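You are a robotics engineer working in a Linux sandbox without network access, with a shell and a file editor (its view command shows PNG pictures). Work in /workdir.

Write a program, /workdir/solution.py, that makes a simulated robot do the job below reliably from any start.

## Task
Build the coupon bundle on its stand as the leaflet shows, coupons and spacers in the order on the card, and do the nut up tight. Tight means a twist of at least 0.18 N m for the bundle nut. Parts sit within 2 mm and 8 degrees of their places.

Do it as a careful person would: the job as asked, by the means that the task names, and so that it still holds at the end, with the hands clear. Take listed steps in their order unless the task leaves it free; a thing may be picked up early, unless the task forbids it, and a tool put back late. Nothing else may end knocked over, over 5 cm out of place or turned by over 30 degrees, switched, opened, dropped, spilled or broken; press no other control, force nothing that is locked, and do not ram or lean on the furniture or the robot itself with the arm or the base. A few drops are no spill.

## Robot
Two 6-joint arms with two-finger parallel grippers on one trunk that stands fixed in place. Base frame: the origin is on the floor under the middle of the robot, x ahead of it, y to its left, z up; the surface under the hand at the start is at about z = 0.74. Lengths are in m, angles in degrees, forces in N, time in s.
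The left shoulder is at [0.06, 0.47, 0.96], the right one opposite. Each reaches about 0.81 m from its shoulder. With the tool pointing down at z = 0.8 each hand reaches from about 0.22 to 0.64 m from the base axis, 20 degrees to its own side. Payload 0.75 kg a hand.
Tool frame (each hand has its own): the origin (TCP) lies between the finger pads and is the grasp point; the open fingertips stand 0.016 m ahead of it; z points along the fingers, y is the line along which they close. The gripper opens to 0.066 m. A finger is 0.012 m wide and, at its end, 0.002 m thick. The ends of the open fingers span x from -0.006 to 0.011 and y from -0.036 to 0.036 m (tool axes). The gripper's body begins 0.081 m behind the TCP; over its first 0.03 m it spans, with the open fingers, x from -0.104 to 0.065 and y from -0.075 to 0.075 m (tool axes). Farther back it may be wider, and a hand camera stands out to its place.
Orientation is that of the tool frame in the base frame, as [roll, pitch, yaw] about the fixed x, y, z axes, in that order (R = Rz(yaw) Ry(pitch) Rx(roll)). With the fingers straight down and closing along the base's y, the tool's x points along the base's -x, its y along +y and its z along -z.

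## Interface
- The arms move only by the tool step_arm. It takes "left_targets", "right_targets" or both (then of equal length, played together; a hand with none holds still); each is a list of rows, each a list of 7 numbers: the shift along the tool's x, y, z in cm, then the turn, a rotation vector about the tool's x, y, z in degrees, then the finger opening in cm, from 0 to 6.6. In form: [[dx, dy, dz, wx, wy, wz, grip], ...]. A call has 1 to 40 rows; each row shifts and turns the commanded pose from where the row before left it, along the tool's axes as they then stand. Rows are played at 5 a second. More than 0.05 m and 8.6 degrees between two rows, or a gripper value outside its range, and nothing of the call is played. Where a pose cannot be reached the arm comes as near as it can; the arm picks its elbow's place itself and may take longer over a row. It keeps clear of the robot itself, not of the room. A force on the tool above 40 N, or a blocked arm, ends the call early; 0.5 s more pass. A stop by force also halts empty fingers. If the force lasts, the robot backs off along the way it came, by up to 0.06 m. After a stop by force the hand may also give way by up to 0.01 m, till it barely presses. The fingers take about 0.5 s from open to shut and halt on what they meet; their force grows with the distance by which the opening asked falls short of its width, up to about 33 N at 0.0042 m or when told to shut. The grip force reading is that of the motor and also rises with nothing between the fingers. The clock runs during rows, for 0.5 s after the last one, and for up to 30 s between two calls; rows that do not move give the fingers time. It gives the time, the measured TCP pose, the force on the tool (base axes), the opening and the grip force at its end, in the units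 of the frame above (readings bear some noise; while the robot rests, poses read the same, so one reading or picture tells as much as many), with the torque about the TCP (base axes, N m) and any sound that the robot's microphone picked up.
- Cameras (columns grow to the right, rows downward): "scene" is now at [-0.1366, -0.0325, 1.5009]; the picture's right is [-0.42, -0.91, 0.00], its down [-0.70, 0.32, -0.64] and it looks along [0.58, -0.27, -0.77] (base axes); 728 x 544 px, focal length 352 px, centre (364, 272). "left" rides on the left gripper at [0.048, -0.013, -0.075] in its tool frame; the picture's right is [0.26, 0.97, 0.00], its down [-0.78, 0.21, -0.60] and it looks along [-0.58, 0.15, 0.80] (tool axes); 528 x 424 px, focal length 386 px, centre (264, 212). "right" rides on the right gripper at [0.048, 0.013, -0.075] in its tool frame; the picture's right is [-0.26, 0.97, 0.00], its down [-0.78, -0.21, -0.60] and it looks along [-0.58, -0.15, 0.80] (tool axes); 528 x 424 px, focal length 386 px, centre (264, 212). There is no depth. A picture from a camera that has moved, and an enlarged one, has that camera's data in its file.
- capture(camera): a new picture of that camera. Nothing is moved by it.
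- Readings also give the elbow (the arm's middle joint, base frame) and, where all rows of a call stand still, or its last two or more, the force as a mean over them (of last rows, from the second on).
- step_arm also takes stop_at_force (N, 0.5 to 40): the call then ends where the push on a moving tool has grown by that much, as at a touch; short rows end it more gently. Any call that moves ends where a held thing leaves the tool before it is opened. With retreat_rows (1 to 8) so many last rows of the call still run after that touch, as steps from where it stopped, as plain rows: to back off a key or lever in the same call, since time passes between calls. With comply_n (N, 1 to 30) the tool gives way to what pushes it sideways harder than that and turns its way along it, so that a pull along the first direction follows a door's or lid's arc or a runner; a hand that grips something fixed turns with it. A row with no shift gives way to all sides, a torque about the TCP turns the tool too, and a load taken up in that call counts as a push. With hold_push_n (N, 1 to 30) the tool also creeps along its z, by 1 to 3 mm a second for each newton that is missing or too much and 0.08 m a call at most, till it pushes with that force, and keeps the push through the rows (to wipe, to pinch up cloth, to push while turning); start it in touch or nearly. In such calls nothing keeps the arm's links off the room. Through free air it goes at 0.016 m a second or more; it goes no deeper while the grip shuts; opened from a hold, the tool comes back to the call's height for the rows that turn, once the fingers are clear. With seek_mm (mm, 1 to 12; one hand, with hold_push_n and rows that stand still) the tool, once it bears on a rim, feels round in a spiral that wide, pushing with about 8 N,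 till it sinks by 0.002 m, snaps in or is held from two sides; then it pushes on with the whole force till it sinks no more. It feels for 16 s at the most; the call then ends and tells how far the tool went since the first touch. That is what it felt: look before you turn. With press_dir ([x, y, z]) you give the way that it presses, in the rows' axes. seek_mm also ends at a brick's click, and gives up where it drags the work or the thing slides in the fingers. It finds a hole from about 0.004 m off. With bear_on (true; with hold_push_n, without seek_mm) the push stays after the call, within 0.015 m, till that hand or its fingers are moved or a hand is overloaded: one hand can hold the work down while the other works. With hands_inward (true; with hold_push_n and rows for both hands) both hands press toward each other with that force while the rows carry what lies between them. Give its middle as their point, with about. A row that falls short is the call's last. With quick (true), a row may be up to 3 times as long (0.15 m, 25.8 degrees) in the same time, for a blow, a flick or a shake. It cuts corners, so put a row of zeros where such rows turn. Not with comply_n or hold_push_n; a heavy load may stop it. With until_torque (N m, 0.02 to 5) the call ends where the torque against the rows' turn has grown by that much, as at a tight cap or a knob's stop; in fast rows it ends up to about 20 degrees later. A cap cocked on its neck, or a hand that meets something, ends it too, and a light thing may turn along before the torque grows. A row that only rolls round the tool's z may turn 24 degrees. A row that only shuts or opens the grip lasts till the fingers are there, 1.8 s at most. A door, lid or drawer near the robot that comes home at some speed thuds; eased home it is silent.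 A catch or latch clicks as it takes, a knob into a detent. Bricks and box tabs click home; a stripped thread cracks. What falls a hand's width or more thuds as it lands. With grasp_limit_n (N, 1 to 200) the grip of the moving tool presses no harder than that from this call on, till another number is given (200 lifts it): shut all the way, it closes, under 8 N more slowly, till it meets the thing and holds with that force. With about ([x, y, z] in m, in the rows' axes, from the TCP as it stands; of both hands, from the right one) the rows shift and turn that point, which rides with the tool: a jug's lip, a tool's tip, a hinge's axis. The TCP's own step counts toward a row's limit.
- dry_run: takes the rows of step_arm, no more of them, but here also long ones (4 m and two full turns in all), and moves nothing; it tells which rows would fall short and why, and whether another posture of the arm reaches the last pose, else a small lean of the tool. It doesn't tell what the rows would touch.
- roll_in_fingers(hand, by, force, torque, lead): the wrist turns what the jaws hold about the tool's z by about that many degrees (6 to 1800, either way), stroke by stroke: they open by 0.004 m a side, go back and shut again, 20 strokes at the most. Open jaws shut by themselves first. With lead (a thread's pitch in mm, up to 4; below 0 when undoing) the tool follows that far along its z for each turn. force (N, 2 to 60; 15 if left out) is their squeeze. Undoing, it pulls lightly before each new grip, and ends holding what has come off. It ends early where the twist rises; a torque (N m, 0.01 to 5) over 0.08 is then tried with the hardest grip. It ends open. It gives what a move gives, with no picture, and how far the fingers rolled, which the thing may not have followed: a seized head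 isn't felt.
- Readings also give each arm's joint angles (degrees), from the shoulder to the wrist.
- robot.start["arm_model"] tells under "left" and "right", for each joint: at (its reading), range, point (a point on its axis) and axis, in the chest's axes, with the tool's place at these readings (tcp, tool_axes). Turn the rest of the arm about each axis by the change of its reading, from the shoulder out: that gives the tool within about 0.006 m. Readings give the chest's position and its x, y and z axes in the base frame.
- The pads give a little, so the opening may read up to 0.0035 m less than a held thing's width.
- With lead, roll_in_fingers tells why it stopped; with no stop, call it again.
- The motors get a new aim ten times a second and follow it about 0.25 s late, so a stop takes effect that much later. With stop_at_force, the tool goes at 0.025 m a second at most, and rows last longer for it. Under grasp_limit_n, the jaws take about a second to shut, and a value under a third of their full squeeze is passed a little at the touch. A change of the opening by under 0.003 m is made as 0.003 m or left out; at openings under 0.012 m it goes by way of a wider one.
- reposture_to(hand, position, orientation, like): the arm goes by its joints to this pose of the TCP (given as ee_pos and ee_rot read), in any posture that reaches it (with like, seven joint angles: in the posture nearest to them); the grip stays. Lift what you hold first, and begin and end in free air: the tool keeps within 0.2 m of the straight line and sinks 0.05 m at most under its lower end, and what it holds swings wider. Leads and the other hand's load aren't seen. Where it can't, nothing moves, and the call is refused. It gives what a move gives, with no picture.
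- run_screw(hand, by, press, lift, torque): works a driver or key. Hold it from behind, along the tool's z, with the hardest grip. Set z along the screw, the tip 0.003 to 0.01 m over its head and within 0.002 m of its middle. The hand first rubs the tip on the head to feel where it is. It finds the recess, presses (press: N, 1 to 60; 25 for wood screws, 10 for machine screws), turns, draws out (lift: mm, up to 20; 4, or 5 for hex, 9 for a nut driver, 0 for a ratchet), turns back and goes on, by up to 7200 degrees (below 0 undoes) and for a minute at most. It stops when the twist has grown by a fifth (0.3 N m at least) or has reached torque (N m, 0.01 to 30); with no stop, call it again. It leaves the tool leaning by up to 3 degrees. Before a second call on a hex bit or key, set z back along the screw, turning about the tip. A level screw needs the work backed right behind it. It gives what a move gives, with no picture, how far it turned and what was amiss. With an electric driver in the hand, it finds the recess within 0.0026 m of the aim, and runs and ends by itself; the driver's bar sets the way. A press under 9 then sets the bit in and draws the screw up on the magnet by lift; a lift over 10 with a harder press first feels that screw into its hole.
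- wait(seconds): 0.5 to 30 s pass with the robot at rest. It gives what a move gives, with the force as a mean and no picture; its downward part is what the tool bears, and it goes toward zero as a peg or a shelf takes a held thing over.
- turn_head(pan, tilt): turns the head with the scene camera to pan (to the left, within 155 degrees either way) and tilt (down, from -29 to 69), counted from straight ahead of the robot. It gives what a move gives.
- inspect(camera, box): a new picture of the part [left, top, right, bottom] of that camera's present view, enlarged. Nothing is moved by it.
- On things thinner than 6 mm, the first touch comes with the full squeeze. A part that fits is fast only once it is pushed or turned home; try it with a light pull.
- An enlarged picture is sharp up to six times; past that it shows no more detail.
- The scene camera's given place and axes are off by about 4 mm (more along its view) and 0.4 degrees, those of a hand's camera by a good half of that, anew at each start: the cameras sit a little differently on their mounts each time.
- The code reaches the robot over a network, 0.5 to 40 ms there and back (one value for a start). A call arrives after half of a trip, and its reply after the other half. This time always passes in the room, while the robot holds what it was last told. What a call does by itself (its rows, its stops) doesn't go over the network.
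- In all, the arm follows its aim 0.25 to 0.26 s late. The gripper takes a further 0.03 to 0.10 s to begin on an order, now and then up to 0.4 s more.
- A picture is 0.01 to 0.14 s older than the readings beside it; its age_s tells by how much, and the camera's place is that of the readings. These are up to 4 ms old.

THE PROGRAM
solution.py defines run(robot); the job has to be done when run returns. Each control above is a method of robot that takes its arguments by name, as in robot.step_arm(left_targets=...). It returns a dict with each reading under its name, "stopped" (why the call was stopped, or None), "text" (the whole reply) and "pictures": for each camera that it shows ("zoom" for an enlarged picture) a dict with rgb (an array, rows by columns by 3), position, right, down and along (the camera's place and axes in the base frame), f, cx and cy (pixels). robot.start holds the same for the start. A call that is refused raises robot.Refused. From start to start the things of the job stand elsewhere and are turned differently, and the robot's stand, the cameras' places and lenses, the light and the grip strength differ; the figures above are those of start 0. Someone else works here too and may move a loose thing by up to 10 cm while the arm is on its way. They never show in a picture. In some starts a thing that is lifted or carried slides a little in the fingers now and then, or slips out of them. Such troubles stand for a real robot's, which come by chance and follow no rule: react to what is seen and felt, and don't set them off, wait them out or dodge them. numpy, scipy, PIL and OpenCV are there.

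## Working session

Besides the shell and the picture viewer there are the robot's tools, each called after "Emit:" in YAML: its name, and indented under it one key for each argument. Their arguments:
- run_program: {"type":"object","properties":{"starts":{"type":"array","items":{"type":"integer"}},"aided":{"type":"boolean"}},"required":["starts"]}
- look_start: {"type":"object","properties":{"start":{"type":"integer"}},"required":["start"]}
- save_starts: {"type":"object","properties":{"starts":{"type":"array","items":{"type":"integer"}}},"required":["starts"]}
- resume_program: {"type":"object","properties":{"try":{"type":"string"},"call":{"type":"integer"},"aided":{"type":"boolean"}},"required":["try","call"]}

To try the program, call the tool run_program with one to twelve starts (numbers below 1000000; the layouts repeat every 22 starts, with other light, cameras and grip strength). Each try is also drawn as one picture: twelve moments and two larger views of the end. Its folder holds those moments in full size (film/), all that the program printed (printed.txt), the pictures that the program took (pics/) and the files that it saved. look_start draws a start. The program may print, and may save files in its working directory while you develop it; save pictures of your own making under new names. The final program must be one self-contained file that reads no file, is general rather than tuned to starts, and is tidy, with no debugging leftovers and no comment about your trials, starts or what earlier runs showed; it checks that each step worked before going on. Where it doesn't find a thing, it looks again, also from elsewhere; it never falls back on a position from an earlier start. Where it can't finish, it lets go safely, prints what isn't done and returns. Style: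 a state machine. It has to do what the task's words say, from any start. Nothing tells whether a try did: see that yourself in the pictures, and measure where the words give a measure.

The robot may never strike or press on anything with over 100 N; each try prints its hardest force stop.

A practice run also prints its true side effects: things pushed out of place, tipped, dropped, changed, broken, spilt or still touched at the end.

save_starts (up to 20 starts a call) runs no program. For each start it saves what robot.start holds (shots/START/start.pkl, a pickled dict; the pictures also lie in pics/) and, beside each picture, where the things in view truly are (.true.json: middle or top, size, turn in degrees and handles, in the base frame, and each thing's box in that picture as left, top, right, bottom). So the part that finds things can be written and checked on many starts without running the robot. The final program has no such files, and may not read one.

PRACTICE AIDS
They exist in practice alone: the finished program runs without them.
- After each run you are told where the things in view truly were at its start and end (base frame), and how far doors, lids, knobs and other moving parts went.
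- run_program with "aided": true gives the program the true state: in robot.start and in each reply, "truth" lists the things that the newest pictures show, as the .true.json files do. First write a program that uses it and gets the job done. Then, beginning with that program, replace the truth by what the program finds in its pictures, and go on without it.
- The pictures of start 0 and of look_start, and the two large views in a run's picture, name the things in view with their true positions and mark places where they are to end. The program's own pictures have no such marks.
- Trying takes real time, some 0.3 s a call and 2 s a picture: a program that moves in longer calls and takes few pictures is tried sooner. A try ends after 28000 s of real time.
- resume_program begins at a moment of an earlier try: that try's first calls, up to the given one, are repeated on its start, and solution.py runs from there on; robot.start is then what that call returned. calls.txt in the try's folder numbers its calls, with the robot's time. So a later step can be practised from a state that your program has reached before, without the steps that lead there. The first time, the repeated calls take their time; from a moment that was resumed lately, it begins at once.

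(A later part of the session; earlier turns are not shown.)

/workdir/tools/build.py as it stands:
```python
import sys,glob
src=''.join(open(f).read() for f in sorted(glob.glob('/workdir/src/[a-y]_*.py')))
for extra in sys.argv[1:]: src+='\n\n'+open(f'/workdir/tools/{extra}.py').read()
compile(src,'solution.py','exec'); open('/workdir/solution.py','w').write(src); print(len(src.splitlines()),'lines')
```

```bash
cd /workdir; cat src/h_job.py
```

```text
# ---------------------------------------------------------------- the job

SEEN = 0.5
STAND_MASS, PART_MASS = 0.64, 0.017
MOST_SETBACKS = 8
THREAD_START, PITCH = 107 * MM, 1 * MM   # the height at which the nut meets the thread, and its advance in a turn
STROKE, NUT_OPENING = 300, 36 * MM
SNUG, TIGHT = 0.15, 0.29                 # N m beyond the twist of the freely running nut; the task asks for 0.18


class Job:
    """A state machine: each state is a method that returns the next one, or raises a Setback."""

    def __init__(self, robot):
        self.link = Link(robot)
        self.arms = [Arm(self.link, side) for side in ('left', 'right')]
        self.layout = Layout()
        self.planner = Planner(self.arms, self.layout)
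        self.order = None
        self.bias = np.zeros(2)       # from where the head's camera shows things to where the hands find them
        self.stand_shown = None       # where the head's camera shows the stand, till it is moved
        self.places = []              # all places at which the stand has stood
        self.ready = False            # whether the stand is between the arms and both have seen it there
        self.part = self.grasp = None
        self.held = None              # the pose in the tool of what was gripped, till it is let go
        self.missed = []              # places at which a hand did not find a part
        self.nut_height = None        # how high the nut is, once it is on the stud
        self.free_twists = [0.05]     # what the wrist reads while the nut runs freely
        self.tight = False
        self.setbacks, self.attempts = [], 0

    def run(self):
        state = self.prepare
        while state:
            try:
                state = state()
            except Setback as setback:
                self.setbacks.append(setback)
                self.planner.whim = len(self.setbacks) - 1
                state = self.recover if len(self.setbacks) <= MOST_SETBACKS else self.give_up

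    @property
    def arm(self):
        return self.grasp.arm

    @property
    def wanted(self):
        return (self.order + ['nut'])[len(self.layout.stack)]

    @property
    def may_stay(self):
        """Whether the stand can stay where it is. With parts on it, it is carried only as a last resort, with the nut never."""
        x, y, _ = self.layout.stand[:3, 3]
        well_placed = 0.235 < x < 0.35 and abs(y) < 0.075 and abs(wrap(yaw_of(self.layout.stand) + 90)) < 12
        return well_placed or self.nut_height is not None or bool(self.layout.stack) and len(self.setbacks) < 4

    # ------------------------------------------------ moving

    def park(self, but=None):
        for arm in self.arms:
            if arm is not but and apart(arm.pose, arm.rest) > 0.05:
                arm.opening = WIDE
                arm.travel(arm.rest, self.layout.obstacles(), speed=0.22)

    def above(self, height):
        """The tool's pose that holds the part on the stud's axis, at a height over the stand's underside."""
        return self.layout.stand @ shift(0, 0, height) @ inv(self.held)

    def held_height(self):
        return (self.arm.pose @ self.held)[2, 3] - self.layout.stand[2, 3]

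    def withdraw(self, arm):
        """Takes a hand straight up, if it is near the stud till it is over that."""
        tool, height = arm.pose, TABLE + 0.06
        if self.layout.stand is not None and apart(tool, self.layout.stand) < 0.1:
            height = TABLE + STAND.height + 0.04
        if tool[2, 3] < height:
            arm.line(arm.within_reach(shift(0, 0, height - tool[2, 3]) @ tool), 0.07, free=False)

    def let_go(self, opening):
        self.held = None
        self.arm.lead.load = 0.0
        self.arm.set_fingers(opening)
        self.withdraw(self.arm)

    def put_down(self, tool):
        """Sets the held part down with the tool at a pose, or as near above it as the table allows."""
        arm, part = self.arm, self.part
        corners = np.vstack([gripper(round(arm.width / MM)).corners, apply(self.held, part.shape.corners)])
        tool = shift(0, 0, max(TABLE - apply(tool, corners)[:, 2].min(), 0) + 0.5 * MM) @ tool
        arm.travel(arm.within_reach(shift(0, 0, 0.02) @ tool), self.layout.obstacles(), (part.shape, self.held))
        arm.line(tool, 0.03)
        arm.settle(tool, (5 * MM, 1.5 * MM), tries=1)
        part.pose, part.examined = upright(*(tool @ self.held)[:3, 3], yaw_of(tool @ self.held)), False
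        self.layout.parts.append(part)
        self.part = None
        self.let_go(self.grasp.opening)

    def carry_stand(self, goal):
        """Swings the raised stand to a place and sets it down."""
        arm, tool = self.arm, goal @ inv(self.held)
        arm.trace(arm.arc(arm.pose, arm.raised(tool, CARRY_HEIGHT)), 0.09)
        arm.line(shift(0, 0, 0.008) @ tool, 0.04)
        arm.line(shift(0, 0, -2 * MM) @ tool, 0.015)
        arm.lead.load = 0.0
        arm.line(tool, 0.02, free=False)
        self.layout.stand = upright(*(arm.pose @ self.held)[:2, 3], TABLE, yaw_of(arm.pose @ self.held))
        self.places.append(self.layout.stand)
        self.stand_shown, self.ready = None, False
        self.let_go(self.grasp.opening)
        arm.set_fingers(WIDE)

    def pass_sleeve(self, height):
        """Lowers the held part to a height, if it can. Where the sleeve's top edge catches it, it tries again a little aside."""
        arm, outward = self.arm, turn('z', self.arm.bearing(self.layout.stand))
        for attempt, aim in enumerate(((-0.5, 0, 0), (-1.5, 0, 0), (-0.8, 1.2, 0), (-0.8, -1.2, 0), (0.8, 0, 0))):
            aside = shift(apply(outward, aim) * MM)
            if attempt:
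                arm.line(aside @ self.above(SLEEVE + 4 * MM), 0.025, free=False)
            arm.line(aside @ self.above(height), 0.025, free=False)
            if self.held_height() < height + 3.3 * MM:
                return True
        arm.line(self.above(SLEEVE + MM), 0.025, free=False)
        return False

    def nut_tool(self, yaw):
        """The tool's pose round the nut on the stud, with the fingertips clear of the guide rods."""
        return upright(*self.layout.stand[:2, 3], TABLE + self.nut_height + 6 * MM, yaw) @ DOWN @ shift(0, 0, -16 * MM)

    def grip_nut(self, wrist_angle):
        """Takes a fresh hold of the nut on the stud, with the wrist turned back to an angle."""
        arm, stand = self.arm, self.layout.stand
        arm.set_fingers(NUT_OPENING)
        arm.settle(self.nut_tool(yaw_of(arm.pose @ DOWN)), (2.5 * MM, 2 * MM), tries=2)
        arm.roll(wrist_angle - arm.wrist_angle)
        nut = stand @ shift(0, 0, self.nut_height)
        view = arm.look(surroundings(NUT, nut, 9 * MM))
        fit = locate(view, NUT, [nut], 8 * MM, (5, 5, 0.5, 1, 1, 1))
        if fit.score < 0.4:
            raise Setback('the nut is not between the fingers')
        top = apply(fit.pose, NUT.height * UP)
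        self.layout.stand = upright(*view.at_height(view.pixels(top), TABLE + self.nut_height + NUT.height)[:2], stand[2, 3], yaw_of(stand))
        arm.settle(self.nut_tool(yaw_of(arm.pose @ DOWN)), (1.2 * MM, 1.5 * MM))
        arm.set_fingers(0)
        if not 22 * MM < arm.width < 27 * MM:
            raise Setback('the nut was missed')

    # ------------------------------------------------ looking

    def correct_bias(self):
        if self.stand_shown is not None:
            offset = self.layout.stand[:2, 3] - self.stand_shown - self.bias
            self.bias += offset
            self.layout.slide(offset)

    def viewpoints(self, arm, target, height, ways):
        """Brings a hand's camera to look at a point from each of some (yaw, lean) in turn."""
        self.park(but=arm)
        for yaw, lean in ways:
            goal = viewpoint(target, arm.bearing(shift(target)) + yaw, lean, height)
            if strain(arm, [goal]) < np.inf and self.layout.has_room(goal, WIDE, 0.02, None):
                arm.opening = WIDE
                arm.travel(goal, self.layout.obstacles())
                yield goal

    def find_stand(self, view, shape, doubt):
        """Fits the stand, allowing for a doubt of some millimetres in its place."""
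        guess = self.layout.stand
        if doubt <= 8:
            return locate(view, shape, [guess], doubt * MM, (10, 10, 3, 1, 1, 5))
        steps = (-doubt / 7, 0, doubt / 7)
        guesses = [guess @ shift(0, 0, 2 * z * MM) @ turn('xyz', (a, b, c)) for a, b, c, z in itertools.product(steps, repeat=4)]
        return locate(view, shape, guesses, doubt * MM, (10, 10, 10, 3, 3, 5), 6)

    def sight_stand(self, arm, count):
        """Looks at the stand from several sides, which also shows how the arm's joints are off."""
        layout, seen = self.layout, 0
        ways = ((0, 10), (65, 10), (110, 0), (-65, 10), (0, 30), (-110, 0), (30, 22), (-30, 22), (0, 20), (20, 36), (-20, 36))
        for _ in self.viewpoints(arm, layout.stand[:3, 3] + 0.06 * UP, 0.11, ways):
            doubt = 28 if not arm.sightings else 16 if seen < 2 else 10
            fit = self.find_stand(arm.look(surroundings(STAND, layout.stand, doubt * MM)), layout.bundle, doubt)
            if fit.score > SEEN:
                arm.sightings.append((arm.joints - arm.offsets, inv(arm.pose) @ fit.pose, len(self.places) - 1))
                layout.stand = calibrate_joints(self.arms, self.places)
                seen += 1
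            if seen == count:
                break
        if seen < 2:
            raise Setback('the stand is not where it was seen')
        self.correct_bias()

    def find_part(self):
        """Fits the chosen part, first as lying level, then as leaning on something or lying on its side."""
        part, shape = self.part, self.part.shape
        view = self.arm.look(surroundings(shape, part.pose, 17 * MM), [(self.layout.bundle, self.layout.stand)])
        level = [upright(*part.pose[:2, 3], TABLE + height, yaw_of(part.pose)) for height in (0, BOARD.height if part.round else RIBS)]
        fit = locate(view, shape, [part.pose] if part.examined else level, 16 * MM, (10, 10, 3, 1.5, 1.5, 5), 4)
        if (fit.score < 0.62 or shape is NUT and self.setbacks) and not part.examined:
            tilts, middle = ((20, 40, 60, 90), TABLE + shape.radius) if part.round else ((10, 22), TABLE + RIBS)
            tilted = [upright(*part.pose[:2, 3], middle, yaw_of(part.pose) + way) @ turn('x', tilt) @ turn('z', -way) @ shift(0, 0, -shape.height / 2)
                      for tilt in tilts for way in range(0, 360, 20 if part.round else 45)]
            tilted += [frame @ shift(0, 0, shape.height) @ turn('x', 180) for frame in level] * (shape is NUT)
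            other = locate(view, shape, tilted, 16 * MM, (10, 10, 4, 12, 12, 8), 8)
            fit = other if other.score > fit.score + 0.08 and other.support > fit.support else fit
        if fit.score < 0.45 or apply(fit.pose, shape.corners)[:, 2].min() < TABLE - 6 * MM:
            self.missed.append(part.pose.copy())
            raise Setback(f'the {part.name} is not where it was seen')
        if tilt_of(fit.pose) < 6:
            return upright(*fit.pose[:3, 3], yaw_of(fit.pose))
        return fit.pose @ turn('z', part.round * np.degrees(np.arctan2(-fit.pose[2, 0], fit.pose[2, 1])))

    def find_board(self):
        """Measures where the board's edge runs if the part is close to it."""
        for shape, frame in self.layout.trays:
            if shape is BOARD and np.abs((np.abs(apply(inv(frame), self.part.pose[:3, 3])) - shape.corners.max(0))[:2].max()) < 0.025:
                fit = locate(self.arm.look(), shape, [frame], 8 * MM, (5, 5, 1, 0.5, 0.5, 2))
                if fit.score > SEEN:
                    frame[:] = fit.pose

    def find_held(self):
        """Measures how the part lies in the fingers."""
        arm, shape = self.arm, self.part.shape
        view = arm.look(surroundings(shape, arm.pose @ self.held, 7 * MM)).within(arm.pose)
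        swings = [shift(self.held[:3, 3]) @ turn('y', angle) @ pose(self.held[:3, :3]) for angle in (0, -10, 10)]
        fit = locate(view, shape, swings, 6 * MM, (3, 0.4, 3, 1.5, 6, 1.5))
        if fit.score < 0.4:
            raise Setback(f'the {self.part.name} is not seen in the fingers')
        self.held = fit.pose

    def find_on_stud(self, shape, heights):
        """The height at which a part is on the stud, looked for near some heights, or None."""
        arm, layout = self.arm, self.layout
        yaw = wrap(yaw_of(arm.pose @ DOWN) - arm.bearing(layout.stand)).clip(-100, 100)
        target, ways = layout.stand[:3, 3] + (heights[0] + 0.01) * UP, [(yaw, 15), (yaw / 3, 25), (-yaw / 2, 10)]
        for _ in self.viewpoints(arm, target, 0.14 - heights[0] / 2, ways):
            view = arm.look(surroundings(STAND, layout.stand, 8 * MM))
            stand = self.find_stand(view, loaded_stand(layout.shapes + (shape,)), 8)
            if stand.score > 0.45:
                layout.stand = under_tip(stand.pose)
            view.blockers.append((Shape(STAND.solids[1:], 2), stand.pose))
            fit = locate(view, shape, [stand.pose @ shift(0, 0, height) for height in heights], 2 * MM, (1, 1, 2, 2, 2, 4))
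            eye, found = apply(inv(stand.pose), view.eye), inv(stand.pose) @ fit.pose
            ray = found[:3, 3] - eye
            nearest = eye - ray * (eye[:2] @ ray[:2]) / (ray[:2] @ ray[:2])
            if stand.score > 0.35 and fit.score > 0.45 and norm(nearest[:2]) < 1.8 * MM and norm(difference(found, np.eye(4))[3:]) < np.radians(8):
                return nearest[2]
        return None

    def take_in(self, overview, bias):
        """Adds the parts that an overview shows and that are not known yet."""
        layout, back = self.layout, shift(*-bias, 0)
        for part in overview.parts([(shape, back @ frame) for shape, frame in layout.trays], (layout.bundle, back @ layout.stand)):
            part.pose[:2, 3] += bias
            known = [other for other in layout.parts if apart(other.pose, part.pose) < 0.015]
            if all(other.doubtful and not part.doubtful for other in known):
                layout.parts = [other for other in layout.parts if other not in known] + [part]

    def candidates(self):
        """The parts of the wanted kind, the surest first."""
        misses = lambda part: sum(apart(part.pose, place) < 0.02 for place in self.missed)
        parts = [part for part in self.layout.parts if part.name == self.wanted and misses(part) < 3]
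        return sorted(parts, key=lambda part: (misses(part), part.doubtful, apart(part.pose, self.layout.stand)))

    # ------------------------------------------------ states: getting ready

    def prepare(self):
        for arm in self.arms:
            arm.calibrate_camera()
        return self.read_order

    def read_order(self):
        self.park()
        for pan, tilt in ((-5, 43), (20, 35), (-25, 35)):
            self.link.call('turn_head', pan=pan, tilt=tilt)
            whole = View(self.link.picture('scene'))
            for y in (0.22, 0.45, -0.1, -0.45):
                corners = [(0.75, y + side, z) for side in (-0.37, 0.37) for z in (TABLE, TABLE + 0.28)]
                self.order = read_card(View(self.link.picture('scene', window(whole, corners))))
                if self.order:
                    return self.survey
        raise Setback('the card cannot be read')

    def survey(self):
        """Finds everything on the table with the head's camera."""
        layout = self.layout
        self.park()
        self.link.call('turn_head', pan=-5 + 3 * (len(self.setbacks) % 3), tilt=43)
        whole = View(self.link.picture('scene'))
        tiles = [[(x + a, y + b, TABLE) for a in (-0.17, 0.17) for b in (-0.18, 0.18)] for x in (0.36, 0.65) for y in (0.36, 0.02, -0.32, -0.62)]
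        overview = Overview([View(self.link.picture('scene', window(whole, tile))) for tile in tiles])
        fit = overview.stand(layout.bundle, [] if layout.stand is None else [shift(*-self.bias, 0) @ layout.stand])
        if fit.score < 0.38:
            raise Setback('the stand is not found')
        self.stand_shown, stand = fit.pose[:2, 3], upright(*(fit.pose[:2, 3] + self.bias), TABLE, yaw_of(fit.pose))
        if self.ready and apart(stand, layout.stand) < 0.012 and abs(wrap(yaw_of(stand) - yaw_of(layout.stand))) < 5:
            self.bias = layout.stand[:2, 3] - self.stand_shown
        else:
            layout.stand, self.ready = stand, False
            self.places.append(stand)
        layout.trays = [(shape, shift(*self.bias, 0) @ frame) for shape, frame in overview.trays()]
        layout.back, layout.parts = overview.back() + self.bias, []
        self.take_in(overview, self.bias)
        return self.choose if self.ready and self.may_stay else self.fetch_stand

    def fetch_stand(self):
        """Brings the stand to where both arms can work on it, or a stage nearer to there."""
        layout = self.layout
        if self.may_stay:
            return self.meet_stand
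        self.part, self.grasp = None, self.planner.carrying()
        if not self.grasp:
            raise Setback('there is no way to bring the stand between the arms')
        arm = self.arm
        self.sight_stand(arm, 3)
        tool = self.grasp.tool(layout.stand)
        arm.travel(arm.within_reach(self.grasp.outlook(layout.stand)), layout.obstacles())
        arm.opening = self.grasp.opening
        arm.line(tool @ shift(0, 0, -0.02))
        arm.line(tool)
        arm.settle(tool, (1.5 * MM, 2 * MM))
        arm.set_fingers(0)
        if not 2 * MM < arm.width < 8 * MM:
            raise Setback('the stud was missed')
        self.held = inv(arm.pose) @ layout.stand
        arm.lead.load = STAND_MASS + PART_MASS * len(layout.stack)
        arm.line(arm.raised(tool, CARRY_HEIGHT), 0.04)
        if self.held_height() < 0.025:
            arm.line(arm.raised(arm.pose, CARRY_HEIGHT - self.held_height()), 0.04)
        if self.held_height() < 0.022:
            raise Setback('the stand cannot be lifted')
        self.carry_stand(self.grasp.goal)
        return self.fetch_stand

    def meet_stand(self):
        """Lets the nearer arm see the stand at its work spot, and the other too unless it has seen it often."""
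        nearer, other = sorted(self.arms, key=lambda arm: apart(arm.pose, self.layout.stand))
        for arm in [nearer] + [other] * (len(other.sightings) < 5):
            self.sight_stand(arm, int(np.clip(7 - len(arm.sightings), 2, 5)))
        self.ready = True
        return self.survey if self.stand_shown is None else self.choose

    # ------------------------------------------------ states: one part

    def choose(self):
        if self.nut_height is not None:
            return self.check_nut
        for part in self.candidates():
            grasp, sure = self.planner.taking(part)
            if grasp:
                self.part, self.grasp, self.attempts = part, grasp, 0
                part.doubtful |= not sure
                return self.examine
        return self.look_around

    def look_around(self):
        """Searches the table with the hands' cameras, beginning round the stand."""
        if not self.setbacks:
            raise Setback(f'no {self.wanted} is found')
        layout, known = self.layout, self.candidates()
        stops = [(arm, layout.stand[:3, 3], yaw) for arm in self.arms for yaw in (0, 90, -90)]
        stops += [(self.arms[y < 0], np.array([x, y, TABLE]), 0) for y in (0.12, 0.35, -0.12, -0.35, -0.58) for x in (0.36, 0.58)]
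        for arm, target, yaw in stops:
            for _ in self.viewpoints(arm, target, 0.2, [(yaw, -10)]):
                self.take_in(Overview([arm.look()]), np.zeros(2))
                if any(part not in known and not part.doubtful for part in self.candidates()):
                    return self.choose
        if len(self.candidates()) > len(known):
            return self.choose
        raise Setback(f'no {self.wanted} is found within reach')

    def examine(self):
        """Looks at the chosen part from close by, and plans anew if it lies otherwise than thought."""
        part, arm = self.part, self.arm
        self.park(but=arm)
        arm.opening = WIDE
        arm.travel(self.grasp.outlook(part.pose), self.layout.obstacles())
        found = self.find_part()
        change = difference(found, part.pose)
        self.layout.slide(change[:2])
        otherwise = part.doubtful or abs(change[2]) > 3 * MM or norm(change[3:]) > np.radians(8)
        first, part.pose, part.examined = not part.examined, found, True
        if first and otherwise:
            self.find_board()
            return self.choose
        return self.pick

    def pick(self):
        part, grasp, arm = self.part, self.grasp, self.arm
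        tool = grasp.tool(part.pose)
        span = np.ptp(apply(inv(grasp.grip), part.shape.corners)[:, 1])
        arm.opening = grasp.opening
        arm.line(shift(0, 0, 0.016) @ tool)
        arm.settle(shift(0, 0, 0.016) @ tool, (1.5 * MM, 4 * MM))
        arm.line(tool, 0.04)
        arm.settle(tool, (1.8 * MM, MM), tries=2)
        if arm.pose[2, 3] - tool[2, 3] > 5 * MM:
            raise Setback(f'the hand does not get down to the {part.name}')
        arm.set_fingers(span - 8 * MM)
        if abs(arm.width - span + 1.5 * MM) > 3 * MM:
            raise Setback(f'the {part.name} was missed')
        self.held = inv(grasp.grip)
        self.held[[0, 2], 3] = (inv(arm.pose) @ part.pose @ grasp.twin)[[0, 2], 3]
        self.layout.parts.remove(part)
        self.withdraw(arm)
        return self.align if grasp.goal is None else self.relay

    def relay(self):
        """Puts the part down where it can be taken the right way."""
        self.find_held()
        self.put_down(self.grasp.goal @ inv(self.held))
        return self.choose

    def align(self):
        """Measures the part in the fingers and the stud below it."""
        arm, layout, part = self.arm, self.layout, self.part
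        self.withdraw(arm)
        arm.travel(stud_outlook(layout.stand, self.above(STAND.height)), layout.obstacles(), (part.shape, self.held))
        self.find_held()
        for doubt in (8, 20):
            upper = [layout.stand[:3, 3] + (x, y, z) for x, y in circle(40 + doubt, 0, count=8)[:, :2] for z in (0.07, 0.12)]
            fit = self.find_stand(arm.look(np.array(upper), [(part.shape, arm.pose @ self.held)]), layout.bundle, doubt)
            if fit.score > 0.45:
                layout.stand = under_tip(fit.pose)
                return self.thread
        raise Setback('the stand is not where it was seen')

    def thread(self):
        """Brings the part's hole over the stud's tip and lowers it."""
        arm, hover = self.arm, self.above(STAND.height + 4 * MM)
        arm.line(shift(0, 0, 6 * MM) @ hover, 0.05)
        arm.line(hover, 0.03)
        arm.settle(hover, (0.8 * MM, 2 * MM), self.held[:3, 3])
        arm.line(self.above(STAND.height - 7 * MM), 0.02, free=False)
        if self.held_height() < STAND.height - 3.5 * MM:
            return self.start_nut if self.part.shape is NUT else self.lower
        self.attempts += 1
        if self.attempts > 3:
            raise Setback(f'the {self.part.name} does not go on the stud')
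        return self.align

    def lower(self):
        """Takes the part down the stud as far as there is room for the hand, and lets go."""
        arm, layout = self.arm, self.layout
        opening = min(arm.width + 9 * MM, WIDE)
        lowest, hand = STAND.height - 8 * MM, gripper(round(opening / MM))
        while lowest > layout.stack_height + 3 * MM and clearance(hand, self.above(lowest - MM), layout.obstacles()) > 2 * MM:
            lowest -= MM
        if self.pass_sleeve(max(lowest, SLEEVE - 6 * MM)) and lowest < SLEEVE - 6 * MM:
            arm.line(self.above(lowest), 0.04, free=False)
        self.let_go(opening)
        self.attempts = 0
        return self.check

    def check(self):
        """Looks whether the part lies on top of the stack."""
        layout, part = self.layout, self.part
        height = self.find_on_stud(part.shape, [layout.stack_height])
        if height is not None and abs(height - layout.stack_height) < 3 * MM:
            layout.stack.append(part)
            self.part, self.setbacks, self.planner.whim = None, [], 0.0
            return self.choose
        self.attempts += 1
        if self.attempts > 2:
            raise Setback(f'the {part.name} is not in its place on the stand')
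        return self.nudge

    def nudge(self):
        """Rubs a part that may hang on the sleeve's top edge off it, with a fingertip on each side of the stud."""
        arm, layout, shape = self.arm, self.layout, self.part.shape
        opening = (11 if self.part.round else 30) * MM
        tool = layout.stand @ self.grasp.grip
        tips = apply(tool, gripper(round(opening / MM)).corners)[:, 2].min() - layout.stand[2, 3]
        hover, low = (shift(0, 0, height - tips) @ tool for height in (STAND.height + 8 * MM, SLEEVE + shape.height - 3.5 * MM))
        arm.travel(hover, layout.obstacles())
        arm.set_fingers(opening)
        arm.settle(hover, (MM, 2 * MM))
        arm.line(low, 0.02, free=False)
        arm.trace([shift(point) @ low for point in np.tile(circle(1.5, 0, count=8), (2, 1))] + [low], 0.006, free=False)
        self.let_go(opening + 6 * MM)
        return self.check

    # ------------------------------------------------ states: the nut

    def start_nut(self):
        """Lowers the nut till it rests on the thread."""
        self.arm.line(self.above(THREAD_START - MM), 0.015, free=False)
        self.part = self.held = None
        self.nut_height, self.attempts = THREAD_START, 0
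        return self.run_down

    def run_down(self):
        """One stroke of the wrist. A light push keeps the stand from turning along."""
        arm = self.arm
        self.attempts += 1
        if self.attempts > 13:
            raise Setback('the nut does not come down')
        self.grip_nut(-STROKE / 2)
        arm.press(0.5)
        runs_free = arm.roll(STROKE, 60, until_torque=SNUG)
        self.free_twists += [arm.twist] * runs_free
        arm.press(0)
        self.nut_height = max(self.nut_height - PITCH * STROKE / 360, self.layout.stack_height)
        return self.run_down if runs_free else self.tighten

    def tighten(self):
        """Turns the nut on in small steps till the wrist feels enough twist, pushing harder if the stand turns along."""
        arm, free_twist = self.arm, np.median(self.free_twists)
        for push in (0.5, 0.7, 0.9):
            self.grip_nut(-60)
            arm.press(push)
            twists, lowest = [0.0], arm.pose[2, 3] - 2.5 * MM
            while not self.tight and len(twists) < 20 and arm.pose[2, 3] > lowest:
                arm.roll(4)
                twists.append(arm.twist - free_twist)
                self.tight = min(twists[-2:]) > TIGHT and arm.pose[2, 3] > lowest
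            arm.press(0)
            if self.tight:
                self.let_go(NUT_OPENING)
                return self.check_nut
            if max(twists) < SNUG:
                break
        return self.run_down

    def check_nut(self):
        """Looks how far down the stud the nut is, and goes back to it unless it is seated and tight."""
        layout, seat = self.layout, self.layout.stack_height
        height = self.nut_height = self.find_on_stud(NUT, np.arange(seat, THREAD_START + 2 * MM, 2 * MM))
        if height is None:
            self.part, self.tight = None, False
            raise Setback('the nut is not on the stud')
        if self.tight and height < seat + 2.5 * MM:
            return self.park
        self.tight, self.attempts = False, 0
        tool = self.nut_tool(self.arm.bearing(layout.stand))
        self.arm.travel(shift(0, 0, 0.03) @ tool, layout.obstacles())
        self.arm.line(tool, 0.04)
        return self.run_down

    # ------------------------------------------------ states: trouble

    def free_hands(self):
        """Puts back what a hand still holds and gets it clear. Tells whether a part was lost from it."""
        gripped = self.held is not None
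        if self.grasp and self.arm.lead.load < 0:
            self.arm.press(0)
        if gripped and self.arm.width > self.arm.opening + 2.5 * MM:
            if self.part:
                self.withdraw(self.arm)
                self.put_down(self.grasp.tool(self.part.pose))
            else:
                self.carry_stand(self.layout.stand)
            return False
        if self.grasp and self.arm.opening < WIDE:
            self.let_go(min(self.arm.width + 16 * MM, WIDE))
        for arm in self.arms:
            self.withdraw(arm)
        return gripped and self.part is not None

    def recover(self):
        if self.free_hands() and apart(self.arm.pose, self.layout.stand) < 0.05:
            self.attempts = 0
            return self.check_nut if self.part.shape is NUT else self.check
        self.part = None
        return self.survey if self.order else self.read_order

    def give_up(self):
        for step in (self.free_hands, lambda: self.grasp and self.let_go(WIDE), self.park):
            with contextlib.suppress(Setback):
                step()
        missing = (self.order or [])[len(self.layout.stack):]
        print(f'Not done: {self.setbacks[-1]}. Not on the stand: {", ".join(missing) or "-"}. The nut is not known to be tight.')


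def run(robot):
    Job(robot).run()
```

```bash
cd /workdir; cat tools/record.py; python3 tools/build.py record
```

```text
import pickle, traceback, time, sys, io, base64, zlib
np.set_printoptions(suppress=True, linewidth=200, precision=2)
SHAPES={k:v for k,v in list(globals().items()) if isinstance(v,Shape)}
NAMES={id(v):k for k,v in SHAPES.items()}
class Recorder:
    def __init__(s, robot): s.r=robot; s.start=robot.start; s.Refused=robot.Refused; s.log=[]; s.t=robot.start.get('time',0); s.pics=0
    def __getattr__(s, name):
        def call(**kw):
            try: r=getattr(s.r,name)(**kw)
            except s.r.Refused as e:
                s.log.append((name,kw,str(e))); raise
            s.t=r.get('time',s.t); s.pics+=len(r.get('pictures',{}))
            s.log.append((name,kw,{**r,'pictures':{c:{k:v for k,v in p.items() if k!='rgb'} for c,p in r.get('pictures',{}).items()}})); return r
        return call
def _solid(c,b): return Solid(c,bore=b/MM)
class Dump(pickle.Pickler):
    def reducer_override(s,o):
        if isinstance(o,Shape): return Shape,(o.solids,o.spacing/MM,o.rims,o.holes)
        if isinstance(o,Solid): return _solid,(o.corners,o.bore)
        return NotImplemented
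    def persistent_id(s,o):
        if o is _solid: return 'class _solid'
        if id(o) in NAMES: return NAMES[id(o)]
        if isinstance(o,Recorder): return 'robot'
        if isinstance(o,type) and globals().get(o.__name__) is o and o.__name__ in OURS: return 'class '+o.__name__
        if isinstance(o,np.ndarray) and o.ndim==3 and o.shape[0]>200: return 'image'
class Load(pickle.Unpickler):
    def persistent_load(s,k): return REC[0] if k=='robot' else globals()[k[6:]] if k.startswith('class ') else SHAPES.get(k)
OURS=('Arm','Link','Lead','Chain','View','Layout','Planner','Thing','Grasp','Setback','Shape','Solid')
REC=[None]; NOTES=[]; CHECK=[]; FITS=[]; RESUME=None
def note(*w): NOTES.append(f'{REC[0].t:6.1f} #{len(REC[0].log)} '+' '.join(str(x) for x in w))
mmdeg=lambda d:(np.asarray(d)*np.repeat([1000,57.3],3)).round(1)
_locate=locate
def locate(view,shape,guesses,*a,**k):
    f=_locate(view,shape,guesses,*a,**k); fr=sys._getframe(1); by=fr.f_code.co_name+'<'+fr.f_back.f_code.co_name
    g=min(guesses,key=lambda g:norm(mmdeg(difference(f.pose,g))))
    if 'self' in fr.f_locals and not isinstance(fr.f_locals['self'],Overview):
        note('   fit',by,NAMES.get(id(shape),'bundle'),round(f.score,2),f.count,mmdeg(difference(f.pose,g)))
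        FITS.append(dict(t=REC[0].t,call=len(REC[0].log),by=by,shape=shape,guesses=guesses[:1] if len(guesses)>4 else guesses,args=a,pose=f.pose,score=f.score,camera=view.camera,blockers=list(view.blockers)))
    return f
_settle=Arm.settle
def settle(s,goal,tol,point=(0,0,0),tries=5):
    n=len(REC[0].log); ok=_settle(s,goal,tol,point,tries); note('   settle',s.side,ok,len(REC[0].log)-n,((apply(s.pose,point)-apply(goal,point))*1000).round(1)); return ok
Arm.settle=settle
_fingers=Arm.set_fingers
def set_fingers(s,o):
    _fingers(s,o)
    if abs(s.width-s.opening)>.002: note('   fingers',s.side,round(o*1000,1),round(s.width*1000,1))
Arm.set_fingers=set_fingers
_hh=Job.held_height
def held_height(s):
    h=_hh(s); note('   height',mmdeg(difference(s.arm.pose@s.held,s.layout.stand))); return h
Job.held_height=held_height
_roll=Arm.roll
def roll(s,d,*a,**k):
    ok=_roll(s,d,*a,**k)
    if s.opening==0: note('   roll',round(d),ok,'j6',s.wrist_angle,'F',s.reading('contact_force'),'Mz',s.reading('moment')[2],'w',s.width)
    return ok
Arm.roll=roll
def watch(name):
    f=getattr(Job,name)
    def state(s):
        try:
            b=io.BytesIO(); Dump(b).dump({k:v for k,v in s.__dict__.items() if k!='prepare'}); CHECK.append((len(REC[0].log),name,b.getvalue()))
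        except Exception as e: note('nodump',repr(e))
        extra=''
        if name in('examine',): g=s.grasp; extra=f'{s.part.name} {g.arm.side} {s.part.pose[:3,3].round(3).tolist()} lean {-np.degrees(np.arcsin(g.grip[2,0])):.0f} cost {g.cost:.1f} '+('relay' if g.goal is not None else '')
        note(name,extra)
        try: r=f(s)
        except Setback as e: note('SETBACK',e); print(f'{REC[0].t:.0f} {name}: {str(e)[:110]}'); raise
        if name=='survey': note('   ',len(s.layout.parts),'parts',[p.name for p in s.layout.parts if p.doubtful],'stand',s.layout.stand[:2,3].round(3).tolist(),round(yaw_of(s.layout.stand)),'bias',s.bias*1000)
        if name in('fetch_stand','meet_stand'): note('   stand',s.layout.stand[:2,3].round(3).tolist(),round(yaw_of(s.layout.stand)),*[np.degrees(a.offsets).round(1) for a in s.arms])
        return r
    setattr(Job,name,state)
_names=list(Job.__dict__)
for _n in _names[_names.index('prepare'):]:
    if callable(Job.__dict__[_n]) and _n not in('free_hands',) and Job.__dict__[_n].__code__.co_argcount==1: watch(_n)
def run(robot):
    REC[0]=rec=Recorder(robot); t0=time.process_time(); t1=time.time(); job=None
    try:
        if RESUME:
            job=Job.__new__(Job); job.__dict__.update(Load(io.BytesIO(zlib.decompress(base64.b64decode(RESUME[1])))).load()); job.prepare=getattr(job,RESUME[0])
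            for k,v in EXTRA.items(): job.__dict__.setdefault(k,v)
        else: job=Job(rec)
        job.run()
    except Exception: print(traceback.format_exc()[-900:])
    print('stack',job and len(job.layout.stack),'cpu',round(time.process_time()-t0),'wall',round(time.time()-t1))
    open('notes.txt','w').write('\n'.join(NOTES)+'\n')
    pickle.dump((rec.start,rec.log),open('rec.pkl','wb')); pickle.dump(CHECK,open('check.pkl','wb'))
    with open('fits.pkl','wb') as f: Dump(f).dump(FITS)
EXTRA=dict(nut_height=None,tight=False,free_twists=[0.05])
1887 lines
```

```bash
cd /workdir; cat src/a_base.py src/f_arm.py
```

```text
"""Builds the coupon bundle on its stand in the order on the card and tightens the nut."""

import contextlib
import copy
import functools
import itertools

import cv2
import numpy as np
from numpy.linalg import inv, norm
from scipy.ndimage import minimum_filter1d
from scipy.optimize import least_squares
from scipy.spatial import ConvexHull
from scipy.spatial.transform import Rotation

MM = 0.001
TABLE = 0.74
UP = np.array([0.0, 0.0, 1.0])


# ---------------------------------------------------------------- poses (4 x 4 matrices)

def pose(rotation=np.eye(3), place=(0, 0, 0)):
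    result = np.eye(4)
    result[:3, :3], result[:3, 3] = rotation, place
    return result


def shift(*place):
    return pose(place=np.ravel(place))


def turn(axis, degrees):
    return pose(Rotation.from_euler(axis, degrees, degrees=True).as_matrix())


def upright(x, y, z, yaw=0.0):
    return shift(x, y, z) @ turn('z', yaw)


def apply(frame, points):
    return np.asarray(points) @ frame[:3, :3].T + frame[:3, 3]


def yaw_of(frame):
    return np.degrees(np.arctan2(frame[1, 0], frame[0, 0]))


def tilt_of(frame):
    return np.degrees(np.arccos(np.clip(frame[2, 2], -1, 1)))


def wrap(degrees, period=360):
    return (degrees + period / 2) % period - period / 2


def difference(goal, start):
    """The shift and the rotation vector that lead from one pose to the other, in outer axes."""
    rotation = Rotation.from_matrix(goal[:3, :3] @ start[:3, :3].T)
    return np.r_[goal[:3, 3] - start[:3, 3], rotation.as_rotvec()]


def moved(start, step):
    """The reverse of difference."""
    return pose(Rotation.from_rotvec(step[3:]).as_matrix() @ start[:3, :3], start[:3, 3] + step[:3])


def apart(first, second):
    """The level distance between two poses."""
    return norm(first[:2, 3] - second[:2, 3])



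class Setback(Exception):
    """A step did not work out."""


class Link:
    """The robot's controls, with the latest readings kept."""

    def __init__(self, robot):
        self.robot, self.readings = robot, robot.start

    def call(self, control, **arguments):
        try:
            reply = getattr(self.robot, control)(**arguments)
        except self.robot.Refused as refusal:
            raise Setback(f'{control} was refused: {refusal}') from refusal
        if 'left_ee_pos' in reply:
            self.readings = reply
        return reply

    def picture(self, camera, part=None):
        if part is None:
            return self.call('capture', camera=camera)['pictures'][camera]
        return self.call('inspect', camera=camera, box=part)['pictures']['zoom']


class Lead:
    """How far each soft joint has to be aimed past its goal: a sag and a friction, learnt while moving, and a load in kg."""

    def __init__(self):
        self.terms = np.radians([[0, 0.25], [-2.15, 1.45], [-2.15, 1.5], [0, 0.15], [0, 0.12], [0, 0.33]])
        self.covariance = np.array([np.diag(np.radians([s, s]) ** 2) for s in (0.1, 0.3, 0.4, 0.05, 0.05, 0.1)])
        self.sense = np.zeros(6)
        self.weights = np.zeros((6, 2))
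        self.load = 0.0

    def advance(self, step, levers):
        self.sense = np.clip(self.sense + step / np.radians(0.04), -1, 1)
        self.weights = levers[:, None] * np.c_[np.ones(6), self.sense]
        return (self.terms * self.weights).sum(1) + self.load * levers * np.radians([0, -4.2, -2.4, 0, 0, 0])

    def learn(self, shortfall, travelled):
        drift = np.radians(0.03 + 0.15 * min(travelled, 1)) * np.array([0.5, 2.5, 3, 0.5, 0.5, 0.5])
        for joint in np.nonzero(np.abs(self.sense) == 1)[0]:
            weights, covariance = self.weights[joint], self.covariance[joint] + np.diag([1, 0.3]) * drift[joint] ** 2
            noise = np.radians([0.08, 0.08, 0.15, 0.2, 0.2, 0.2][joint])
            gain = covariance @ weights / (weights @ covariance @ weights + noise ** 2)
            self.terms[joint] += gain * np.clip(shortfall[joint], -0.012, 0.012)
            self.covariance[joint] = covariance - np.outer(gain, weights @ covariance)
        self.terms[:, 1] = self.terms[:, 1].clip(0, None)


class Arm:
    """One arm with its gripper and camera. Poses are true ones, corrected for the joints' offsets."""

    def __init__(self, link, side):
        start = link.readings
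        self.link, self.side = link, side
        self.chain = Chain(start['arm_model'][side], np.array(start['chest position']))
        self.offsets, self.lead = np.zeros(6), Lead()
        self.mount = inv(self.read_pose) @ camera_pose(start['pictures'][side])
        self.lens = View(start['pictures'][side], self.mount)
        self.command, self.in_step = self.read_pose, False
        self.opening = WIDE
        self.sightings = []
        self.rest = shift(0.24, np.sign(self.chain.shoulder[1]) * 0.55, 1.05) @ DOWN

    def reading(self, name):
        return self.link.readings[f'{self.side}_{name}']

    @property
    def read_pose(self):
        return pose(Rotation.from_euler('xyz', self.reading('ee_rot'), degrees=True).as_matrix(), self.reading('ee_pos'))

    @property
    def joints(self):
        return self.chain.solve(self.read_pose, np.radians(self.reading('joint angles'))[MOVING_JOINTS]) + self.offsets

    @property
    def pose(self):
        return self.chain.forward(self.joints)[0]

    @property
    def width(self):
        return self.reading('gripper_width')

    def posture(self, goal):
        return self.chain.posture(goal)

    def distance(self, frame):
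        return norm(frame[:2, 3] - self.chain.shoulder[:2])

    def bearing(self, frame):
        return np.degrees(np.arctan2(*(frame[:2, 3] - self.chain.shoulder[:2])[::-1]))

    # ------------------------------------------------ moving

    def levers(self, joints):
        """The load on each joint: the hand's level distance for shoulder and elbow, else one."""
        frame, slopes = self.chain.forward(joints)
        heights = (slopes[:3].T + np.cross(slopes[3:].T, frame[:3, :3] @ (0.6 * self.chain.wrist)))[:, 2]
        return np.r_[1, np.abs(heights[1:3]), 1, 1, 1]

    def rows_to(self, aim):
        step = difference(aim, self.command)
        count = int(max(norm(step[:3]) / 0.048, norm(step[3:]) / np.radians(8.4))) + 1
        rows = []
        for _ in range(count):
            shifted, turned = (step / count).reshape(2, 3) @ self.command[:3, :3]
            rows.append([*(100 * shifted), *np.degrees(turned), 100 * self.opening])
            self.command = moved(self.command, step / count)
        return rows

    def play(self, rows):
        for first in range(0, len(rows), 40):
            reply = self.link.call('step_arm', **{f'{self.side}_targets': np.array(rows[first:first + 40]).tolist()})
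            if reply['stopped']:
                self.lose_step()
                raise Setback(f'the {self.side} arm stopped: {reply["stopped"]}')

    def still(self, count):
        return [[0, 0, 0, 0, 0, 0, 100 * self.opening]] * count

    def lose_step(self):
        """Notes that the commanded pose is now known only roughly."""
        joints = self.joints
        self.command = self.chain.forward(joints - self.offsets + self.lead.advance(0, self.levers(joints)))[0]
        self.in_step = False

    def regain_step(self):
        """Sets the commanded pose anew. The hand has to be in free air."""
        if not self.in_step:
            angles = Rotation.from_matrix(self.command[:3, :3]).as_euler('xyz', degrees=True)
            self.link.call('reposture_to', hand=self.side, position=self.command[:3, 3].tolist(), orientation=angles.tolist(),
                           like=list(self.reading('joint angles')))
            self.in_step = True

    def follow(self, frames, free=True):
        """Goes through these poses, one a row. Only moves in free air teach about the joints."""
        start = joints = self.joints
        rows = []
        for frame in frames:
            before, joints = joints, self.chain.solve(frame, joints)
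            lead = self.lead.advance(joints - before, self.levers(joints))
            rows += self.rows_to(self.chain.forward(joints - self.offsets + lead)[0])
        self.play(rows + self.still(1))
        if free and not self.lead.load:
            self.lead.learn(joints - self.joints, np.abs(joints - start).max())

    def trace(self, corners, speed, free=True):
        """Goes through some poses from the present one, with a soft start and end."""
        corners = [self.pose] + list(corners)
        steps = [difference(after, before) for before, after in zip(corners, corners[1:])]
        ends = np.cumsum([0] + [max(norm(step[:3]) / speed, norm(step[3:]) / np.radians(36), 1e-6) for step in steps])
        ramp = min(3, int(ends[-1] * 5) + 1)
        paces = np.convolve(np.ones(int(ends[-1] * 5) + 1), np.ones(ramp))
        at = np.interp(np.cumsum(paces) / paces.sum() * ends[-1], ends, np.arange(len(ends)))
        legs = np.minimum(at.astype(int), len(steps) - 1)
        self.follow([moved(corners[leg], steps[leg] * (share - leg)) for leg, share in zip(legs, at)], free)

    def line(self, goal, speed=0.08, free=True):
        self.trace([goal], speed, free)

    def settle(self, goal, tolerance, point=(0, 0, 0), tries=5):
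        """Corrects the hand till a point that rides with it is within a (level, upright) tolerance."""
        for attempt in itertools.count():
            error = apply(goal, point) - apply(self.pose, point)
            done = norm(error[:2]) < tolerance[0] and abs(error[2]) < tolerance[1]
            if done or attempt == tries:
                return done
            self.line(goal)

    def travel(self, goal, obstacles, load=None, speed=0.2):
        """Goes to a pose over whatever is in the way, with the held (shape, pose in the tool) if any."""
        self.regain_step()
        start, first, last = self.pose, self.joints, self.chain.posture(goal, spare=0)
        if last is None:
            raise Setback(f'a pose is out of the {self.side} arm\'s reach')
        bodies = [(gripper(round(self.width / MM)), np.eye(4))] + ([load] if load else [])
        shares = np.linspace(0, 1, int(max(apart(goal, start) / 0.03, np.abs(last - first).max() / 0.2)) + 2)
        frames = []
        for share in shares:
            rotation = self.chain.forward(first + share * (last - first))[0][:3, :3]
            frame = pose(rotation, start[:3, 3] + share * (goal - start)[:3, 3])
            while frame[2, 3] < 1.05 and min(clearance(shape, frame @ held, obstacles) for shape, held in bodies) < 0.02:
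                frame = shift(0, 0, 0.01) @ frame
            frames.append(frame)
        heights = np.array([frame[2, 3] for frame in frames])
        for before, after in itertools.combinations(range(len(frames)), 2):
            heights[before:after + 1] = np.maximum(heights[before:after + 1], np.linspace(heights[before], heights[after], after + 1 - before))
        frames = [self.within_reach(shift(0, 0, z - frame[2, 3]) @ frame) for frame, z in zip(frames, heights)]
        self.trace(frames + [goal], speed)

    def arc(self, start, goal):
        """Poses between two of the same lean, along which the joints turn evenly."""
        first, last = self.chain.inverse(start), self.chain.inverse(goal)
        frames = []
        for share in np.linspace(0, 1, int(np.abs(last - first).max() / 0.15) + 2):
            frame = self.chain.forward(first + share * (last - first))[0]
            rotation = turn('z', yaw_of(frame @ inv(start))) @ pose(start[:3, :3])
            wrist = apply(frame, self.chain.wrist)
            wrist[2] = apply(start + share * (goal - start), self.chain.wrist)[2]
            frames.append(shift(wrist) @ rotation @ shift(-self.chain.wrist))
        return frames

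    def raised(self, frame, height):
        """A pose lifted by the elbow alone, which spares the shoulder."""
        joints = self.chain.inverse(frame)
        wrist = lambda bend: apply(self.chain.forward(joints - bend * np.eye(6)[2])[0], self.chain.wrist)
        return shift(wrist(0.1 * height / (wrist(0.1) - wrist(0))[2]) - wrist(0)) @ frame

    def within_reach(self, frame, reach=0.59):
        outward = apply(frame, self.chain.wrist) - self.chain.shoulder
        return shift(-outward * max(1 - reach / norm(outward), 0)) @ frame

    def press(self, kilograms):
        """Bears straight down on what the fingers hold, or stops doing so."""
        self.lead.load = -kilograms
        self.follow([shift(0, 0, -0.5 * MM * np.sign(kilograms)) @ self.pose] * 2, free=False)

    @property
    def wrist_angle(self):
        return self.reading('joint angles')[-1]

    @property
    def twist(self):
        """The torque with which the downward hand turns something clockwise, with the wrist's own friction."""
        return self.reading('moment')[2]

    def roll(self, degrees, speed=110, **limits):
        """Turns the tool about its own axis. Tells whether it got there, or else met the torque given as a limit."""
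        count = int(5 * abs(degrees) / speed) + 1
        reply = self.link.call('step_arm', **{f'{self.side}_targets': [[0, 0, 0, 0, 0, degrees / count, 100 * self.opening]] * count}, **limits)
        self.command, self.lead.sense[5] = self.command @ turn('z', degrees), np.sign(degrees)
        if reply['stopped']:
            self.command, self.in_step = self.read_pose, False
            if 'torque' not in reply['stopped']:
                raise Setback(f'the {self.side} wrist stopped: {reply["stopped"]}')
        return not reply['stopped']

    def set_fingers(self, opening):
        self.opening = float(np.clip(opening, 0, WIDE))
        self.play(self.still(2))

    # ------------------------------------------------ looking

    def look(self, points=None, blockers=()):
        """A view from the hand's camera, enlarged to the given points if any."""
        tool = self.pose
        part = None if points is None else window(self.lens, apply(inv(tool), points))
        hand = Shape(gripper(round(self.width / MM)).solids[:2], 2.0)
        return View(self.link.picture(self.side, part), tool @ self.mount, [(hand, tool), *blockers])

    def calibrate_camera(self):
        """Finds the camera's true place on the gripper from the fingertips that it sees."""
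        view, shape = View(self.link.picture(self.side), self.mount), fingertips(self.width)
        guesses = [shift(-view.eye / norm(view.eye) * depth * MM) for depth in range(-9, 12, 3)]
        fit = locate(view, shape, guesses, 0.008, (6, 6, 8, 0.3, 0.3, 0.3), 5)
        if fit.score > 0.62:
            self.mount = inv(fit.pose) @ self.mount
            self.lens.camera, self.lens.eye = self.mount, self.mount[:3, 3]
        return fit.score > 0.62


def calibrate_joints(arms, places):
    """Finds the joints' offsets with which all sightings show the stand upright and still at each of its places."""
    def poses(values):
        return [moved(place, np.array([x, y, 0, 0, 0, yaw])) for place, (x, y, yaw) in zip(places, values[12:].reshape(-1, 3))]

    def misfits(values):
        stands, middle = poses(values), shift(0, 0, 0.06)
        errors = [difference(arm.chain.forward(joints + offsets)[0] @ seen @ middle, stands[place] @ middle)
                  for arm, offsets in zip(arms, values[:12].reshape(2, 6)) for joints, seen, place in arm.sightings]
        doubts = np.r_[np.tile(np.radians([0.6, 0.5, 1.0, 2.0, 3.0, 3.0]), 2), np.tile([0.015, 0.015, 0.1], len(places))]
        return np.r_[np.ravel(errors / np.repeat([0.7 * MM, np.radians(0.35)], 3)), values / doubts]

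    values = np.r_[arms[0].offsets, arms[1].offsets, np.zeros(3 * len(places))]
    for loss in ('soft_l1', 'cauchy'):
        values = least_squares(misfits, values, loss=loss, f_scale=2.5, x_scale=0.01).x
    arms[0].offsets, arms[1].offsets = values[:12].reshape(2, 6)
    return poses(values)[-1]
```

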